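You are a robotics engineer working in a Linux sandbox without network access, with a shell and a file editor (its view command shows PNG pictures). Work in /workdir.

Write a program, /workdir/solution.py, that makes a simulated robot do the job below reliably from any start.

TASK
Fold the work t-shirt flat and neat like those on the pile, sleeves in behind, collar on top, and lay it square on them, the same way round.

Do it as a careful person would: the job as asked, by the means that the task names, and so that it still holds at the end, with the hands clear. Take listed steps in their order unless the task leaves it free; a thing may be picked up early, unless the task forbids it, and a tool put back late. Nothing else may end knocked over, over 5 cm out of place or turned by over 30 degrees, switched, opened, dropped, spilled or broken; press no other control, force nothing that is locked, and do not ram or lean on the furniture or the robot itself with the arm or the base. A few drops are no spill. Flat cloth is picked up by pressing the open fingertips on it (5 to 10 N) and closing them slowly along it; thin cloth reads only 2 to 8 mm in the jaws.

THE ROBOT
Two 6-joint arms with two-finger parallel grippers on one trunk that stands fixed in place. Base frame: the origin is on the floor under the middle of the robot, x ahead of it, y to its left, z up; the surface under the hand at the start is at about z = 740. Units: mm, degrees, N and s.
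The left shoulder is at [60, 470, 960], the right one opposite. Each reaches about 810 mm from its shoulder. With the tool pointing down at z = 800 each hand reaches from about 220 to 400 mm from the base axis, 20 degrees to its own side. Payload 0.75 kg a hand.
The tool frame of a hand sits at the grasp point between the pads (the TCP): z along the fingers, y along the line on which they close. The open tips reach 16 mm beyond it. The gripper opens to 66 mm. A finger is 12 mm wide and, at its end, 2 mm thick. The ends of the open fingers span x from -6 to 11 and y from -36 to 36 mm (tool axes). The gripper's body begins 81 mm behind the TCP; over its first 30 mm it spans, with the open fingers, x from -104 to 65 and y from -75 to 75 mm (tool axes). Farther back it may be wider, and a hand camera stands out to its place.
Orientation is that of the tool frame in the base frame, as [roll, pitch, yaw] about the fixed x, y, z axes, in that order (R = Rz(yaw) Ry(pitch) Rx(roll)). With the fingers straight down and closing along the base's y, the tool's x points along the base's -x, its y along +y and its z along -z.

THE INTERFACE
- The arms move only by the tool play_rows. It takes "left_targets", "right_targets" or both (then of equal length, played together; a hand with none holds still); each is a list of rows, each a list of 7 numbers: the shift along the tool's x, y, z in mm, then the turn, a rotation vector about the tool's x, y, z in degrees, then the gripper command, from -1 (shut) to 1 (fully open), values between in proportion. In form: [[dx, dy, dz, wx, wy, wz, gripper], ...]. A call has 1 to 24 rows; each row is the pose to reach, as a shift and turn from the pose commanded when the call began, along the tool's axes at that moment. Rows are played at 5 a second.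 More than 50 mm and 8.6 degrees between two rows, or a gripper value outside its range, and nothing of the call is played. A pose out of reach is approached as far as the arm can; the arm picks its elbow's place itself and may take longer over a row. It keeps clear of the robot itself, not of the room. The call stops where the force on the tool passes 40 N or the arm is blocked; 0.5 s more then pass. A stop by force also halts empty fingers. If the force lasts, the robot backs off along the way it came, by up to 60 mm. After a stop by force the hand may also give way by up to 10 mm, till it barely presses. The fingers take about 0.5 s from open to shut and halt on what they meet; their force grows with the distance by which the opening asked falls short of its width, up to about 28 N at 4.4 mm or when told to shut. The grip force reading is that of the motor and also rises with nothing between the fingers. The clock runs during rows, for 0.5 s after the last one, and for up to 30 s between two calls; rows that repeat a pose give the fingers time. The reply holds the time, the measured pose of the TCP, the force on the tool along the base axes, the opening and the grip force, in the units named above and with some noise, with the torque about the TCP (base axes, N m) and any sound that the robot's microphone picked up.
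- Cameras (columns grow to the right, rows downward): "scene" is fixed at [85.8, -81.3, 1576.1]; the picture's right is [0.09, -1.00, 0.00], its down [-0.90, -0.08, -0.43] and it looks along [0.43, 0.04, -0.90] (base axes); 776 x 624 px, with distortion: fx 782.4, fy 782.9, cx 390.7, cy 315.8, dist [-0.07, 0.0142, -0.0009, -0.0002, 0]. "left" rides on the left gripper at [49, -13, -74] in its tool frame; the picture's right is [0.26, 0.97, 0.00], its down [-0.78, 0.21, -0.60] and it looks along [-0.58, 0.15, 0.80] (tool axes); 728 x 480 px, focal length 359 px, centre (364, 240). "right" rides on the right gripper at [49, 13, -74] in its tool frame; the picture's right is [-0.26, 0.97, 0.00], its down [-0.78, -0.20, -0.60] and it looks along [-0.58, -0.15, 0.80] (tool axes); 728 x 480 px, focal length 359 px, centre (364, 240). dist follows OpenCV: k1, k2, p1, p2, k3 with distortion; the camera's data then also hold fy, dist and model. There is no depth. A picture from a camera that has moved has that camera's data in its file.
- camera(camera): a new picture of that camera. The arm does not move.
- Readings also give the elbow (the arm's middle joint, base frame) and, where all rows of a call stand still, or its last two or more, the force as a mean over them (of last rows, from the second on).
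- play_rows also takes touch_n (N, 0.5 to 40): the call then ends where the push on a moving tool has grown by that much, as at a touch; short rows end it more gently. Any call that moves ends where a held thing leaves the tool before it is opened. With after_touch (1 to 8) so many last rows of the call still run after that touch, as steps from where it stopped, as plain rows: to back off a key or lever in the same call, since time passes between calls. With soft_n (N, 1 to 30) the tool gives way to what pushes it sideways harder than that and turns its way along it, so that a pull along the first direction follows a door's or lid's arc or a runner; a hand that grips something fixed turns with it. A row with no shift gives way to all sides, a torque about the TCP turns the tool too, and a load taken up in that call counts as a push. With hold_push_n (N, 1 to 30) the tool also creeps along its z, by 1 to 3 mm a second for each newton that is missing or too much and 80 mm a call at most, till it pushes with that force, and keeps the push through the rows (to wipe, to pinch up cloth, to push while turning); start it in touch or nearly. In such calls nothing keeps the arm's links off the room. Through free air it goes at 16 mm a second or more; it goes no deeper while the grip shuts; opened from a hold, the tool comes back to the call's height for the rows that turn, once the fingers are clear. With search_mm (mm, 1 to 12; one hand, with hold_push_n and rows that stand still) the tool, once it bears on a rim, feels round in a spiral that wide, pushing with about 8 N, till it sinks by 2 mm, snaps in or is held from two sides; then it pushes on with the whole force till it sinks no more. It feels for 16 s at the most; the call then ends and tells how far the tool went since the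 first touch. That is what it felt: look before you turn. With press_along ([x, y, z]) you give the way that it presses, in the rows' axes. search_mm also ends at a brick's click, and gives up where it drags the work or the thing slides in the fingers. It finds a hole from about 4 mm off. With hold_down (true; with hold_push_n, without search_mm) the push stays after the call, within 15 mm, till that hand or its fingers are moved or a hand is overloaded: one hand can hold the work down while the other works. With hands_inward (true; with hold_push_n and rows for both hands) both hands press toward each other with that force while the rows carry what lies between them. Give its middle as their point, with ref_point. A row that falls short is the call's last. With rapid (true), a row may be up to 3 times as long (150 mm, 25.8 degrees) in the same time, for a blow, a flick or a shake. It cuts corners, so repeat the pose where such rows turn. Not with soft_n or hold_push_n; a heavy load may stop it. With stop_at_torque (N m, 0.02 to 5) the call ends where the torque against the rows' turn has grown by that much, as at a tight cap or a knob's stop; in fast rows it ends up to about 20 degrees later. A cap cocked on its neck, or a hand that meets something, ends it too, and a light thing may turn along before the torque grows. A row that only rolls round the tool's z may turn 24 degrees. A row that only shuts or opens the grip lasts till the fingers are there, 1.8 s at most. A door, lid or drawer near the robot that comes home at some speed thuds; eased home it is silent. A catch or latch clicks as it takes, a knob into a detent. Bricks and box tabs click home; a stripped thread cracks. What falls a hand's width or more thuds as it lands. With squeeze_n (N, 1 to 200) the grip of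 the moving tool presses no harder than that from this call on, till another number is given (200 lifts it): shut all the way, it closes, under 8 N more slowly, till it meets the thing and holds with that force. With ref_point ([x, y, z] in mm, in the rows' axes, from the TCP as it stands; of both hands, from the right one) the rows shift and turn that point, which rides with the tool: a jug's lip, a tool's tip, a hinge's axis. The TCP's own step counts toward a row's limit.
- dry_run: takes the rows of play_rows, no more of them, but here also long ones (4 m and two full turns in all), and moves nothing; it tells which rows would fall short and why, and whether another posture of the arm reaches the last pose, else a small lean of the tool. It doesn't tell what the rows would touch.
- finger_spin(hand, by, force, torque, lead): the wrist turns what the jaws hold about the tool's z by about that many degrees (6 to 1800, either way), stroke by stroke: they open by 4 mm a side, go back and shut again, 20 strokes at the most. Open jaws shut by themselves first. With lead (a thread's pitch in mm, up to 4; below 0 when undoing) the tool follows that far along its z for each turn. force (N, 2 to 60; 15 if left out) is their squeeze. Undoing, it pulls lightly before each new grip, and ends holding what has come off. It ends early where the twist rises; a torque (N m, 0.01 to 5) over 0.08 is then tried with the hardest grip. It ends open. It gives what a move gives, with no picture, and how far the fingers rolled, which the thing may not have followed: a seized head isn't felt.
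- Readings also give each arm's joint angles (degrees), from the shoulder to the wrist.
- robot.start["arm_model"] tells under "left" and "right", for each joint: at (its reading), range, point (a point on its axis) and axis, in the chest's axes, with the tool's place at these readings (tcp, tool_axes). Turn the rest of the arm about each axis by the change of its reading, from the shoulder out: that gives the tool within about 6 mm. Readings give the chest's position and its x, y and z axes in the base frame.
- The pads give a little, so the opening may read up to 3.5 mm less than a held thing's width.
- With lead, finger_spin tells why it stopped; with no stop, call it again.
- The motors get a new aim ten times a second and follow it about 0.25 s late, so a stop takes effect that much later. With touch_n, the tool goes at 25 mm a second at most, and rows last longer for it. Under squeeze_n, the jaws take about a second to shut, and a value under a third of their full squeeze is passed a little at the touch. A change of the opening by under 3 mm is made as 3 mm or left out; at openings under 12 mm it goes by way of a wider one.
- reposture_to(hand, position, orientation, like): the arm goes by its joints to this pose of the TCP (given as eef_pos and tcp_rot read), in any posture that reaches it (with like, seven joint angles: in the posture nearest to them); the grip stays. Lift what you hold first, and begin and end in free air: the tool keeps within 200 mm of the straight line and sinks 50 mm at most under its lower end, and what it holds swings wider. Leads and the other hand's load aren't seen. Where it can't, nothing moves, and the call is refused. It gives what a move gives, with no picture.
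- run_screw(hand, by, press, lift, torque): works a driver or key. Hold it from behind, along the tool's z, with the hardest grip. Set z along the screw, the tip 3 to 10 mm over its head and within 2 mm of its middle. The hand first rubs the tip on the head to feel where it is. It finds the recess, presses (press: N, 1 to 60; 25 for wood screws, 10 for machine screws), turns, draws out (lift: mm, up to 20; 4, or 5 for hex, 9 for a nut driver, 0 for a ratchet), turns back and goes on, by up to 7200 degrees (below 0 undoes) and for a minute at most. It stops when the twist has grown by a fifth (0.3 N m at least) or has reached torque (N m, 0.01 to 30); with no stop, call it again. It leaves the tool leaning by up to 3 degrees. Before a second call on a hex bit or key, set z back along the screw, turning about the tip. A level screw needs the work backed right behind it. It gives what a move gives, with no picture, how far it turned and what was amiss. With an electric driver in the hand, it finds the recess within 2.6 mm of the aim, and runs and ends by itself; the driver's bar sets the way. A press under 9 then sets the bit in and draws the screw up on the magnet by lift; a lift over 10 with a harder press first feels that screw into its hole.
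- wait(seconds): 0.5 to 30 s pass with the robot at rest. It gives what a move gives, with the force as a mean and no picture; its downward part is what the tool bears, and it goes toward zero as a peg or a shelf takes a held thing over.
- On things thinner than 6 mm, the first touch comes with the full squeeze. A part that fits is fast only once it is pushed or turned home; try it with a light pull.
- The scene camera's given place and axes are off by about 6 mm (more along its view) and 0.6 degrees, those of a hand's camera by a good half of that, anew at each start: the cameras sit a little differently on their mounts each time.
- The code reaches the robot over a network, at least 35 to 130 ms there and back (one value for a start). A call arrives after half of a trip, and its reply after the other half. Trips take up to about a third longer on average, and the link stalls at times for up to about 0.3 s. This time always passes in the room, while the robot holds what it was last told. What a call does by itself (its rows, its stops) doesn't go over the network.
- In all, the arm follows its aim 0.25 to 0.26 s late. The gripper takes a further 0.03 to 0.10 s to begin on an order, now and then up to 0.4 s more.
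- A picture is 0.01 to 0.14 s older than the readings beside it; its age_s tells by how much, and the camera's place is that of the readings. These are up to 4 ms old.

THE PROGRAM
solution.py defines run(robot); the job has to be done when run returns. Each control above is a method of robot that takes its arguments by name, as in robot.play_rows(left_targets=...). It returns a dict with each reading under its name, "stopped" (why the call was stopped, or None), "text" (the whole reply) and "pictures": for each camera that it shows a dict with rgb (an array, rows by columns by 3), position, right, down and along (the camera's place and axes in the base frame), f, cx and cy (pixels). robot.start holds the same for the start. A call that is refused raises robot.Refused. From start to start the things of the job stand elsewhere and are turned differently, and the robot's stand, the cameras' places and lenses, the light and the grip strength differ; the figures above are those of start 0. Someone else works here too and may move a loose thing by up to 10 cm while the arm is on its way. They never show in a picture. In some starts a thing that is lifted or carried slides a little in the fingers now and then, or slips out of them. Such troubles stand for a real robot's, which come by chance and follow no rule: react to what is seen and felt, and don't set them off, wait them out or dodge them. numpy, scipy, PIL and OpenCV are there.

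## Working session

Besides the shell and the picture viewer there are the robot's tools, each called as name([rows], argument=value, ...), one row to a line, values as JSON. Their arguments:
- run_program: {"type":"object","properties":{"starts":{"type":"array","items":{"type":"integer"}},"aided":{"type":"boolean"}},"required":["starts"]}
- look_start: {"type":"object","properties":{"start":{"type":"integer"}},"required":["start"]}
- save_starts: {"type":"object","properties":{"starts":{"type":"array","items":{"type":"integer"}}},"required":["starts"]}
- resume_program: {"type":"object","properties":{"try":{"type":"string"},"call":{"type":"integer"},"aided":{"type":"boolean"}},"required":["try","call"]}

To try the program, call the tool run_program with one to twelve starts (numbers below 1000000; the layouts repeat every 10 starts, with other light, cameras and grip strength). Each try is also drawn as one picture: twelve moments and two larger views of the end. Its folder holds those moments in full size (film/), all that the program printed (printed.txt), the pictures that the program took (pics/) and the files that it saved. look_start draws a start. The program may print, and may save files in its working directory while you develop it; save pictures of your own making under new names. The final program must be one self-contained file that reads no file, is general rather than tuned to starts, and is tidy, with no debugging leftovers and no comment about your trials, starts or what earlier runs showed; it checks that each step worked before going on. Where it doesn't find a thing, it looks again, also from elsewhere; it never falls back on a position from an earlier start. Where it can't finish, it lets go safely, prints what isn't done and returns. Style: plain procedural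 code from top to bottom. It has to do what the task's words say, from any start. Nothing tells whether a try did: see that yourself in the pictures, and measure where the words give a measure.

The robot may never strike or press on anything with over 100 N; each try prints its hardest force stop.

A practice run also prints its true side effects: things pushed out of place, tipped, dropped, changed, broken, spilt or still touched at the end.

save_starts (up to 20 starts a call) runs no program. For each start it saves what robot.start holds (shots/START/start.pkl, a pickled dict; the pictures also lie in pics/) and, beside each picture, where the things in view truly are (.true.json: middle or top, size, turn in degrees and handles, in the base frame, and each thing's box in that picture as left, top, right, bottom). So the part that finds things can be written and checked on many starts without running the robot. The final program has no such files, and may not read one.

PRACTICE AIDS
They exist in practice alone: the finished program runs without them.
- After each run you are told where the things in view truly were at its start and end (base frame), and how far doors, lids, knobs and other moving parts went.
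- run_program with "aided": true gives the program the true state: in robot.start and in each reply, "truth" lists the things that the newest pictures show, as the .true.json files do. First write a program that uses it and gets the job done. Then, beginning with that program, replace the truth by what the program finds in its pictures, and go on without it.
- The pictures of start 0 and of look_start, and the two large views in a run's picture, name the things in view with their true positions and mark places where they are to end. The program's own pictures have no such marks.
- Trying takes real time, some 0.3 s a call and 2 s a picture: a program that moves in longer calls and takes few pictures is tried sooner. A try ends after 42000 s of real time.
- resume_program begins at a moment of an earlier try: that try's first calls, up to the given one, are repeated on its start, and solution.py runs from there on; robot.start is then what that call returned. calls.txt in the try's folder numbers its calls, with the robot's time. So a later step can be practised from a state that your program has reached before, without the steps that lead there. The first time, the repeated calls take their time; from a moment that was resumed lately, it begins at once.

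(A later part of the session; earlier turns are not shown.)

```bash
cd /workdir && cat exp_lay.py && wc -l src/*.py solution.py
```

```text
ATTEMPTS = 2
BACK = [(8, (-88, 236), (-112, 236)), (5, (3, 135), (-12, 135)), (2, (102, 32), (94, 32)), (2, (129, 14), (120, 14))]
VARIANTS = {
 'B': [(-16, (130, 466), (128, 490)), (-16, (22, 426), (18, 450)), (-16, (-62, 352), (-70, 376)), (-12, (-104, 308), (-126, 326)), (-6, (-106, 290), (-141, 302)), (4, (-107, 263), (-141, 263))],
 'C': [(9, (170, 490), (150, 490)), (9, (150, 440), (125, 440)), (9, (50, 335), (15, 335)), (9, (-133, 325), (-188, 325)), (9, (-128, 290), (-175, 290)), (9, (-110, 263), (-143, 263))],
 'D': [(-16, (160, 466), (150, 490)), (-16, (140, 426), (125, 450)), (-16, (45, 332), (25, 356)), (-16, (-133, 322), (-172, 346)), (-6, (-128, 288), (-172, 300)), (4, (-110, 263), (-143, 263))],
 'E': [(-40, (110, 445), (128, 495)), (-40, (0, 405), (18, 455)), (-40, (-62, 350), (-50, 400)), (-32, (-104, 306), (-106, 346)), (-16, (-106, 286), (-141, 308)), (2, (-107, 263), (-141, 263))],
}
def TRIALS(lay):
    names = list(VARIANTS); k = state['n'] % len(names)
    for name in names[k:] + names[:k]:
        path = VARIANTS[name]
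        try:
            lay(45, path[0]); state['robot'].wait(seconds=1); state['n'] += 1
            lay(25, *path[1:]); lay(30, *BACK)
            take_view('scene'); note('VARIANT', name, state['n']); report()
            lay(45, (2, (-20, 170), (-40, 170)), (2, (-40, 490), (-50, 490)))
        except Trouble as t:
            note('TROUBLE in variant', name, t)
def put_pile_back(): pass
def pat_down(): pass
_check = check_result
def check_result():
    take_view('scene'); note('VARIANT', 'A', state['n']); report()
    with suppress(Trouble): _check()
_run = run
def run(robot):
    try:
        _run(robot)
    except Exception:
        note(_tb.format_exc())
    58 src/a_head.py
   231 src/b_motion.py
   148 src/c_vision.py
   248 src/d_find.py
    68 src/e_hands.py
   159 src/f_pile.py
   253 src/g_steps.py
    72 src/z_run.py
  1303 solution.py
  2540 total
```

```bash
cd /workdir && cat src/g_steps.py src/z_run.py
```

```text
# ---------------------------------------------------------------- spreading the shirt

def see_shirt():
    """Views, and the shirt's cells on the map. A pile that someone has moved belongs where it is now."""
    before = state['pile']
    views = look(['left']) if holds('right') else see_pile(before)
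    if np.linalg.norm(state['pile'][:2] - before[:2]) > 30:
        state['home'] = state['home'] + state['pile'] - before
    move(rapid=True, left=[goal([390, 470, 1290], 165, 30), goal(), goal()])
    views += filter(None, [take_view('left')])
    state['room'] = room_chart(views)
    return views, shirt_mask(views, state['pile'])


def first_reachable(hand, mask, tips, heading=None):
    for tip in tips:
        place, inward = place_at(mask, tip)
        pose = pinch_pose(hand, place, inward if heading is None else heading)
        if pose:
            return pose
    raise Trouble(f'the {hand} hand reaches no end of the shirt')


def lay_out_long(hand):
    """Hangs the shirt from this hand and lays it along the table's front, the held end to the right."""
    p, beside_pile = aim(hand), edge(state['pile'], 90) + 70
    if hand == 'left':
        hang = [goal([380, np.clip(p[1], 150, 480), 1250], -30, 0), goal([335, 640, 1480], -30)]
        lay = [goal([330, 620, 1430]), goal([320, max(-40, beside_pile), 790], -60, 0)]
    else:
        hang = [goal([380, max(70, beside_pile + 110), 1280], 60, 0)]
        lay = [goal([370, max(60, beside_pile + 110), 1120]), goal([320, max(-90, beside_pile), 790], 90, 0)]
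    move(**{hand: [goal(at(p[:2], max(p[2], 930))), *hang]})
    check_hold([hand])
    state.update(covered=False, shape=(PILE_OUTLINE, PILE_TOP))
    move(**{hand: lay})
    release([hand])


def park(hand):
    release([hand])
    move(**{hand: [goal(SHOULDER[hand] + [300, 0, 140], lean=0)]})


def let_go():
    """Opens and raises both hands, after laying on the table what hangs from them."""
    for hand in sorted(HANDS, key=holds):
        hangs = list(filter(holds, HANDS)) == [hand] and aim(hand)[2] > 900
        for step in (lay_out_long, park) if hangs else (park,):
            with suppress(Trouble):
                step(hand)


def start_afresh(toward):
    """Lays the shirt out long from an end that lies toward the given vector."""
    for _ in range(4):
        try:
            mask = see_shirt()[1]
            pose = pinch_pose('left', *place_at(mask, tips_of(mask, toward)[0]))
            if pose:
                pinch({'left': pose})
                return lay_out_long('left')
            toward = [0, -3]
            pinch({'right': first_reachable('right', mask, tips_of(mask, toward))})
            lay_out_long('right')
        except Trouble as trouble:
            note('TROUBLE', trouble)  #D
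            let_go()
    raise Trouble('the shirt could not be picked up')


def stretch_out(away, lower):
    """Lifts the shirt with both hands, so that it falls open, and lays it down away from the robot or toward it.
    The right hand keeps its hold. The hands go lower where the shirt hangs short, as it does from a narrow hold."""
    gap = np.linalg.norm(aim('left') - aim('right'))
    drop = np.clip(np.interp(gap, [590, 635], [55, 0]) + lower, 0, 80)
    aside = next((y for y in (0, 25) if lookup(state['room'], [700, 395 - y]) > 15), 50)
    right, span = (-105, min(gap, 670)) if away else (-195 - aside, min(gap + 90, 685))
    note('rope', away, gap, width('left'), width('right'))  #D

    def both(*waypoints):
        move(left=[tips_to('left', [x - behind, right + span - slack, z], -45) for x, behind, z, slack in waypoints],
             right=[tips_to('right', [x, right + slack, z], 45) for x, _, z, slack in waypoints])
        check_hold(HANDS)

    if away:
        both((340, 0, 950, 20), (275, 0, 1270, 0))
        both((280, 0, 1160, 0), (430, 40, 930, 0), (640, 110, 815, 5), (635, 110, 785, 20))
    else:
        both((480, 60, 1020, 50), (470, 0, 1340, 20), (520, 0, 1365, 0))
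        end = max(225, 193 + drop)
        both((690, 0, 1355, 0), (700, 0, 1320 - drop, 0), (680, 0, 1282 - drop, 0), (450, 0, 1052 - drop, 0),
             (end, 0, end + 602 - drop, 8), (max(end, 238), 0, 795, 35), (max(end, 252), 0, 790, 40))
        move(right=[goal(head=0)])
    release(['left'])


def spread_out(away):
    """Holds the shirt by the cuff at its right end. Held at the hem too and laid away from the robot, it shows its
    other cuff; held at both cuffs and laid toward the robot, it lies flat. Gives the ends of the cross fold."""
    mask = see_shirt()[1]
    if away:
        poses = {'right': first_reachable('right', mask, tips_of(mask, [0, -3])[:2])}
    else:
        poses = {hand: first_reachable(hand, mask, [max(border_of(mask), key=lambda p: p @ [-0.3, side])], -60 * side)
                 for hand, side in zip(HANDS, (1, -1))}
    side, was_away, lower = 1, True, 0 if away else -55
    for _ in range(7):
        checkpoint('unspread')  #D
        if 'left' not in poses:
            held = poses['right'][0] if poses else aim('right')
            border, corners = corners_of(mask, 40, 0.42)
            ends = [p for p in border[corners] if np.linalg.norm(p - held[:2]) > 400]
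            poses['left'] = first_reachable('left', mask, sorted(ends, key=lambda p: -p @ [side, 0.8]), -45)
        pinch(poses, opening=0.4)
        stretch_out(away, lower)
        mask = see_shirt()[1]
        waist = not away and find_waist(mask)
        if waist:
            release(['right'])
            return waist
        hem = not away and find_far_edge(border_of(mask))
        if not away:
            lower = 30 if hem and placed(hem[0], [0, 160])[0] < 660 and lower >= 0 else 0
        poses, side = {}, -1 if away else 1
        away, was_away = bool(hem) or not (away or was_away), away
    raise Trouble('the shirt did not fall open', 'other end')


# ---------------------------------------------------------------- folding

def fold_across(ends):
    """Hangs the shirt from the ends of its cross fold, so that its wrinkles drop out, and draws it flat."""
    poses = {hand: pinch_pose(hand, *ends[hand]) for hand in HANDS}
    if not all(poses.values()):
        raise Trouble('the fold is out of reach', 'spread', 'afresh')
    gathered = sum(18 * abs(np.sin(np.radians(poses[hand][1] - ends[hand][1]))) for hand in HANDS)
    half_span = (np.linalg.norm(ends['left'][0] - ends['right'][0]) - gathered + 8) / 2
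    note('fold ends', ends, poses, half_span)  #D

    def both(*waypoints):
        ways = {}
        for hand, side in zip(HANDS, (1, -1)):
            head = poses[hand][1] - ends[hand][1] - 90 * side
            ways[hand] = [tips_to(hand, [x, 228 + side * half_span, z], head) for x, z in waypoints]
        move(**ways)
        check_hold(HANDS)

    pinch(poses, opening=0.7)
    note('widths', width('left'), width('right'))  #D
    both((200 + aim('left')[0] / 2, 950), (330, 1160), (203, 1155))
    both((200, 1120), (213, 1055), (390, 990), (592, 758))
    release(HANDS)


def take_fold_line(half, grips):
    """Pinches all layers on the right fold line, this far from the cross fold."""
    poses = {hand: pinch_pose(hand, placed(half, [grips[hand], 143]), half[2] - 190, slant=21) for hand in HANDS}
    if not all(poses.values()):
        raise Trouble('the fold line is out of reach', 'smooth', 'spread')
    pinch(poses, lift=18)
    note('widths', width('left'), width('right'), poses)  #D
    if width('right') < 4.3:
        raise Trouble('the right hand does not get all layers', 'smooth', 'spread')


def fold_onto_pile(half, length):
    """Lifts the half-folded shirt along its right fold line, so that this side hangs behind, carries it over the
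    pile and lays it down in a U, which turns the left side under."""
    pile = state['pile']
    head = pile[2] + 170
    for v, z in ((70, 1010), (125, 960)):
        move(rapid=z > 1000, **{hand: [goal(at(placed(pile, [u, v]), z), head, 0), goal()]
                                for hand, u in zip(HANDS, (-170, 110))})
    errors = {hand: (reading_error(hand)[0] + measured(hand) - aim(hand)) * [1, 1, 0] for hand in HANDS}
    move(rapid=True, left=[goal([480, 200, 1050], 0, 0)], right=[goal([400, -250, 1050], 30, 0)])

    grips = {'left': 18, 'right': max(262, length - 104)}
    take_fold_line(half, grips)
    ends = {'left': grips['left'] - length / 2 - 1, 'right': grips['right'] - length / 2 + 7}
    half_span = (ends['right'] - ends['left']) / 2
    middle = (aim('left') + aim('right'))[:2] / 2
    shift(HANDS, [0, 0, 60])
    swing = [(0, middle + [0, 60], 1000), (20, (450, 130), 1200), (55, (480, 60), 1270), (90, (500, -50), 1280)]
    move(**{hand: [goal(at(centre + side * half_span * way(turn), z), turn - 10, 21 * way(-10))
                   for turn, centre, z in swing] for hand, side in zip(HANDS, (1, -1))})
    check_hold(HANDS)

    def lay(step, *waypoints):
        """Each waypoint: how far ahead the hands are, then for each its place across the pile and its height."""
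        ways = {hand: [] for hand in HANDS}
        for ahead, *places in waypoints:
            along = np.sqrt(half_span ** 2 - np.sum(np.subtract(*places) ** 2) / 4)
            for hand, side, (v, z) in zip(HANDS, (-1, 1), places):
                xy = placed(pile, [ends['left'] + ahead + (1 + side) * along, v])
                ways[hand].append(tips_to(hand, at(xy, PILE_TOP + z) - errors[hand], head))
        move(step, **ways)
        check_hold(HANDS)

    state['covered'] = True
    globals().get('TRIALS', id)(lay)  #D
    lay(45, (9, (149, 490), (128, 490)))
    checkpoint('hang')  #D
    state['robot'].wait(seconds=1); state['n'] += 1
    lay(25, (9, (46, 450), (18, 450)), (9, (-52, 362), (-82, 362)), (9, (-104, 310), (-141, 310)), (9, (-107, 263), (-141, 263)))
    lay(30, (8, (-88, 236), (-112, 236)), (5, (3, 135), (-12, 135)), (2, (102, 32), (94, 32)), (2, (129, 14), (120, 14)))
    release(HANDS)


def pat_down():
    """Presses the folds of the laid shirt flat with the open fingertips."""
    places = [(-150, -95, 0), (-150, 95, 0), (-130, 118, 90), (80, 112, 90), (-40, -115, 90), (-125, -118, 90)]
    for u, v, turn in places:
        xy = placed(state['pile'], [u, v])
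        heading = state['pile'][2] + turn
        pose = pinch_pose('right', xy, heading, PILE_TOP + 9)
        if pose:
            p, head, lean = pose
            move(right=[goal(p + [0, 0, 80], head, lean, 0.6), goal(p + [0, 0, 15]), goal(p), goal(p + [0, 0, 1]),
                        goal(p + [0, 0, 80])])
            take_view('scene'); note('PAT', u, v, state.get('true_shirt', {}).get('top_z'))  #D


def check_result():
    """Looks at the laid shirt from above. From now on the pile is known by the shape that it has now."""
    views = []
    for aside in ((-10, 100, 0), (0, 0, 0), (30, 70, -30), (-20, 40, -30)):
        if len(views) < 2:
            views += look(['right'], aside)[1:]
    if not views:
        raise Trouble('the shirt was not seen on the pile')
    mask = covered_mask(views, state['pile'])
    border = relative(state['pile'], border_of(mask)).astype(np.float32)
    state['shape'] = cv2.approxPolyDP(border, 3, True)[:, 0].astype(float), SHIRT_TOP
    note('VERDICT', [int(v) for v in overhangs(mask, state['pile'])]); report(); checkpoint('seen')  #D
    if not collar_on_pile(views, state['pile']) or max(overhangs(mask, state['pile'])) > 30:
        raise Trouble('the shirt does not lie square on the pile')


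def take_off_pile():
    """Brings the shirt from the pile back to the table, if the fingers find it there."""
    for place in ((-140, 100), (120, 100), (0, 0), (120, -90), (-120, -90)):
        for hand in HANDS:
            xy = placed(state['pile'], place)
            pose = pinch_pose(hand, xy, azimuth(hand, xy), SHIRT_TOP)
            if pose and state['covered']:
                with suppress(Trouble):
                    pinch({hand: pose}, opening=0.4)
                    lay_out_long(hand)
                let_go()
    state.update(covered=False, shape=(PILE_OUTLINE, PILE_TOP))


# ---------------------------------------------------------------- the job

def fold_in_half(remedy):
    """Leaves the shirt folded across, front up. The remedy tells from which step on this has to be done."""
    slide_pile(out_of_the_way, 50)
    if remedy == 'smooth':
        return fold_across(find_fold(see_shirt()[1]))
    if remedy != 'spread':
        start_afresh({'heap': [0, 0.2], 'afresh': [0, -3], 'other end': [0, 3]}[remedy])
    fold_across(spread_out(away=remedy != 'spread'))


def fold_shirt():
    """Goes through the steps, and after any trouble takes them up again where the remedy says."""
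    remedy, troubles = 'heap', Counter()
    for _ in range(ATTEMPTS):
        try:
            if state['covered']:
                take_off_pile()
            fold_in_half(remedy)
            views, mask = see_shirt()
            measure_half(views, mask)
            note('shirt edge', border_of(mask)[:, 1].min())  #D
            slide_pile(within_reach, np.clip(border_of(mask)[:, 1].min() + 2, -72, -55))
            checkpoint('ready')  #D
            fold_onto_pile(*measure_half(*see_shirt()))
            look(['left'])
            pat_down()
            return check_result()
        except Trouble as trouble:
            note('TROUBLE', trouble)  #D
            reason, *remedies = trouble.args
            remedy = remedies[troubles[reason] % len(remedies)] if remedies else 'afresh'
            troubles[reason] += 1
            let_go()
    raise Trouble(reason)


def put_pile_back():
    for _ in range(3):
        with suppress(Trouble):
            return slide_pile(back_home, 150)
        let_go()
        see_pile(state['pile'])
    slide_pile(back_home, 150)


def begin(robot):
    state.clear()
    state.update(robot=robot, reply=robot.start, grain=np.zeros(MAP_XY.shape[:2], np.float32),
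                 change={hand: np.zeros(6) for hand in HANDS}, shape=(PILE_OUTLINE, PILE_TOP), covered=False)
    for hand in HANDS:
        adopt_reading(hand, 1)


def run(robot):
    begin(robot)
    try:
        see_pile()
    except Trouble as trouble:
        print(f'The shirt is not folded: {trouble.args[0]}.')
        return
    state['home'] = state['pile']
    for step, undone in ((fold_shirt, 'The shirt is not folded on the pile'), (put_pile_back, 'The pile is not in its place')):
        try:
            step()
        except Trouble as trouble:
            print(f'{undone}: {trouble.args[0]}.')
            let_go()
    report(); checkpoint('home')  #D
```

run_program(starts=[104,105,106,107,108,109,110,111,112,113], aided=true)

```text
start 104: the program ran to its end; ended at 388 s after 220 calls; force stops 0; side effects: ts pile was pushed out of place; picture: runs/058_start104/film.png
truly, at the start (base frame, mm): work t-shirt middle [444.0, 129.0, 782.0], its own corners (two of the hem, then the upper outer ends) [[434.0, 191.0, 742.0], [358.0, 159.0, 741.0], [460.0, 59.0, 741.0], [382.0, 270.0, 741.0]], the middle of its top edge [471.0, 125.0, 748.0], 13% lying open; folded work shirt middle [452.0, -245.0, 769.0], turned -80.0 degrees; folded work shirt middle [457.0, -244.0, 749.0], turned -82.0 degrees
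truly, at the end (base frame, mm): work t-shirt middle [419.0, -291.0, 792.0], its own corners (two of the hem, then the upper outer ends) [[556.0, -368.0, 781.0], [480.0, -382.0, 781.0], [491.0, -285.0, 780.0], [409.0, -336.0, 795.0]], the middle of its top edge [538.0, -446.0, 781.0], 30% lying open

start 105: the program ran to its end; ended at 546 s after 317 calls; force stops 0; side effects: ts pile was pushed out of place; picture: runs/058_start105/film.png
truly, at the start (base frame, mm): work t-shirt middle [418.0, -7.0, 782.0], its own corners (two of the hem, then the upper outer ends) [[408.0, 56.0, 742.0], [332.0, 23.0, 741.0], [435.0, -77.0, 741.0], [355.0, 133.0, 741.0]], the middle of its top edge [445.0, -11.0, 748.0], 13% lying open; folded work shirt middle [386.0, -465.0, 769.0], turned -87.0 degrees
truly, at the end (base frame, mm): work t-shirt middle [423.0, -309.0, 791.0], its own corners (two of the hem, then the upper outer ends) [[563.0, -380.0, 781.0], [508.0, -378.0, 781.0], [497.0, -281.0, 780.0], [422.0, -368.0, 789.0]], the middle of its top edge [539.0, -465.0, 781.0], 29% lying open

start 106: the program ran to its end; ended at 328 s after 183 calls; force stops 0; side effects: ts pile was pushed out of place; picture: runs/058_start106/film.png
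truly, at the start (base frame, mm): work t-shirt middle [414.0, -26.0, 782.0], its own corners (two of the hem, then the upper outer ends) [[418.0, 37.0, 742.0], [336.0, 22.0, 741.0], [415.0, -99.0, 741.0], [384.0, 124.0, 741.0]], the middle of its top edge [440.0, -36.0, 746.0], 13% lying open; folded work shirt middle [403.0, -433.0, 769.0], turned -98.0 degrees; folded work shirt middle [407.0, -444.0, 749.0], turned -101.0 degrees
truly, at the end (base frame, mm): work t-shirt middle [435.0, -299.0, 791.0], its own corners (two of the hem, then the upper outer ends) [[585.0, -359.0, 781.0], [528.0, -372.0, 781.0], [536.0, -306.0, 780.0], [419.0, -346.0, 789.0]], the middle of its top edge [569.0, -435.0, 781.0], 29% lying open

start 107: the program ran to its end; ended at 310 s after 182 calls; force stops 0; side effects: ts pile was pushed out of place; picture: runs/058_start107/film.png
truly, at the start (base frame, mm): work t-shirt middle [376.0, 81.0, 782.0], its own corners (two of the hem, then the upper outer ends) [[364.0, 143.0, 742.0], [289.0, 108.0, 741.0], [395.0, 12.0, 741.0], [310.0, 220.0, 741.0]], the middle of its top edge [404.0, 78.0, 748.0], 13% lying open; folded work shirt middle [405.0, -367.0, 769.0], turned -103.0 degrees
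truly, at the end (base frame, mm): work t-shirt middle [438.0, -306.0, 790.0], its own corners (two of the hem, then the upper outer ends) [[540.0, -383.0, 781.0], [516.0, -441.0, 781.0], [522.0, -299.0, 780.0], [447.0, -349.0, 798.0]], the middle of its top edge [563.0, -444.0, 781.0], 29% lying open

start 108: the program ran to its end; ended at 312 s after 175 calls; force stops 0; side effects: ts pile was pushed out of place; picture: runs/058_start108/film.png
truly, at the start (base frame, mm): work t-shirt middle [394.0, -4.0, 782.0], its own corners (two of the hem, then the upper outer ends) [[388.0, 59.0, 742.0], [310.0, 31.0, 741.0], [407.0, -75.0, 741.0], [340.0, 140.0, 741.0]], the middle of its top edge [421.0, -9.0, 748.0], 13% lying open
truly, at the end (base frame, mm): work t-shirt middle [439.0, -325.0, 791.0], its own corners (two of the hem, then the upper outer ends) [[575.0, -415.0, 781.0], [497.0, -446.0, 781.0], [513.0, -329.0, 780.0], [424.0, -377.0, 788.0]], the middle of its top edge [548.0, -473.0, 781.0], 29% lying open

start 109: the program ran to its end; ended at 310 s after 177 calls; force stops 1, the hardest at 51 N; side effects: ts pile was pushed out of place; picture: runs/058_start109/film.png
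truly, at the start (base frame, mm): work t-shirt middle [478.0, 14.0, 782.0], its own corners (two of the hem, then the upper outer ends) [[463.0, 76.0, 742.0], [390.0, 38.0, 741.0], [499.0, -55.0, 741.0], [406.0, 150.0, 741.0]], the middle of its top edge [505.0, 12.0, 748.0], 13% lying open; folded work shirt middle [455.0, -424.0, 769.0], turned -100.0 degrees; folded work shirt middle [458.0, -433.0, 749.0], turned -103.0 degrees
truly, at the end (base frame, mm): work t-shirt middle [415.0, -294.0, 791.0], its own corners (two of the hem, then the upper outer ends) [[546.0, -382.0, 781.0], [479.0, -398.0, 781.0], [496.0, -278.0, 780.0], [406.0, -360.0, 789.0]], the middle of its top edge [499.0, -469.0, 781.0], 29% lying open

start 110: the program ran to its end; ended at 351 s after 204 calls; force stops 0; side effects: ts pile was pushed out of place; picture: runs/058_start110/film.png
truly, at the start (base frame, mm): work t-shirt middle [479.0, -78.0, 782.0], its own corners (two of the hem, then the upper outer ends) [[448.0, -24.0, 742.0], [388.0, -80.0, 741.0], [519.0, -139.0, 741.0], [373.0, 32.0, 741.0]], the middle of its top edge [506.0, -73.0, 748.0], 13% lying open; folded work shirt middle [501.0, -427.0, 769.0], turned -69.0 degrees; folded work shirt middle [505.0, -438.0, 749.0], turned -71.0 degrees
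truly, at the end (base frame, mm): work t-shirt middle [442.0, -292.0, 790.0], its own corners (two of the hem, then the upper outer ends) [[573.0, -400.0, 781.0], [495.0, -387.0, 782.0], [543.0, -323.0, 780.0], [422.0, -364.0, 789.0]], the middle of its top edge [510.0, -474.0, 781.0], 28% lying open

start 111: the program ran to its end; ended at 361 s after 199 calls; force stops 0; side effects: ts pile was pushed out of place; picture: runs/058_start111/film.png
truly, at the start (base frame, mm): work t-shirt middle [374.0, 172.0, 782.0], its own corners (two of the hem, then the upper outer ends) [[331.0, 218.0, 742.0], [286.0, 149.0, 741.0], [427.0, 123.0, 741.0], [245.0, 254.0, 741.0]], the middle of its top edge [399.0, 183.0, 748.0], 13% lying open; folded work shirt middle [399.0, -268.0, 769.0], turned -80.0 degrees; folded work shirt middle [404.0, -267.0, 749.0], turned -83.0 degrees
truly, at the end (base frame, mm): work t-shirt middle [435.0, -289.0, 790.0], its own corners (two of the hem, then the upper outer ends) [[559.0, -354.0, 781.0], [525.0, -367.0, 781.0], [504.0, -263.0, 780.0], [448.0, -363.0, 788.0]], the middle of its top edge [573.0, -421.0, 781.0], 29% lying open

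start 112: the program ran to its end; ended at 312 s after 173 calls; force stops 1, the hardest at 41 N; side effects: ts pile was pushed out of place; picture: runs/058_start112/film.png
truly, at the start (base frame, mm): work t-shirt middle [353.0, 138.0, 782.0], its own corners (two of the hem, then the upper outer ends) [[338.0, 199.0, 742.0], [265.0, 161.0, 741.0], [375.0, 69.0, 741.0], [280.0, 273.0, 741.0]], the middle of its top edge [380.0, 136.0, 748.0], 13% lying open; folded work shirt middle [399.0, -308.0, 769.0], turned -74.0 degrees; folded work shirt middle [404.0, -314.0, 749.0], turned -76.0 degrees
truly, at the end (base frame, mm): work t-shirt middle [426.0, -285.0, 790.0], its own corners (two of the hem, then the upper outer ends) [[573.0, -348.0, 781.0], [510.0, -350.0, 789.0], [529.0, -272.0, 780.0], [434.0, -347.0, 788.0]], the middle of its top edge [543.0, -443.0, 781.0], 29% lying open

start 113: the program ran to its end; ended at 297 s after 164 calls; force stops 0; side effects: ts pile was pushed out of place; picture: runs/058_start113/film.png
truly, at the start (base frame, mm): work t-shirt middle [439.0, -140.0, 782.0], its own corners (two of the hem, then the upper outer ends) [[433.0, -77.0, 742.0], [355.0, -103.0, 741.0], [450.0, -211.0, 741.0], [388.0, 5.0, 741.0]], the middle of its top edge [466.0, -146.0, 748.0], 13% lying open; folded work shirt middle [491.0, -438.0, 769.0], turned -102.0 degrees; folded work shirt middle [493.0, -444.0, 749.0], turned -105.0 degrees
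truly, at the end (base frame, mm): work t-shirt middle [444.0, -298.0, 791.0], its own corners (two of the hem, then the upper outer ends) [[606.0, -384.0, 781.0], [512.0, -384.0, 781.0], [510.0, -299.0, 780.0], [441.0, -330.0, 795.0]], the middle of its top edge [550.0, -453.0, 781.0], 29% lying open
```

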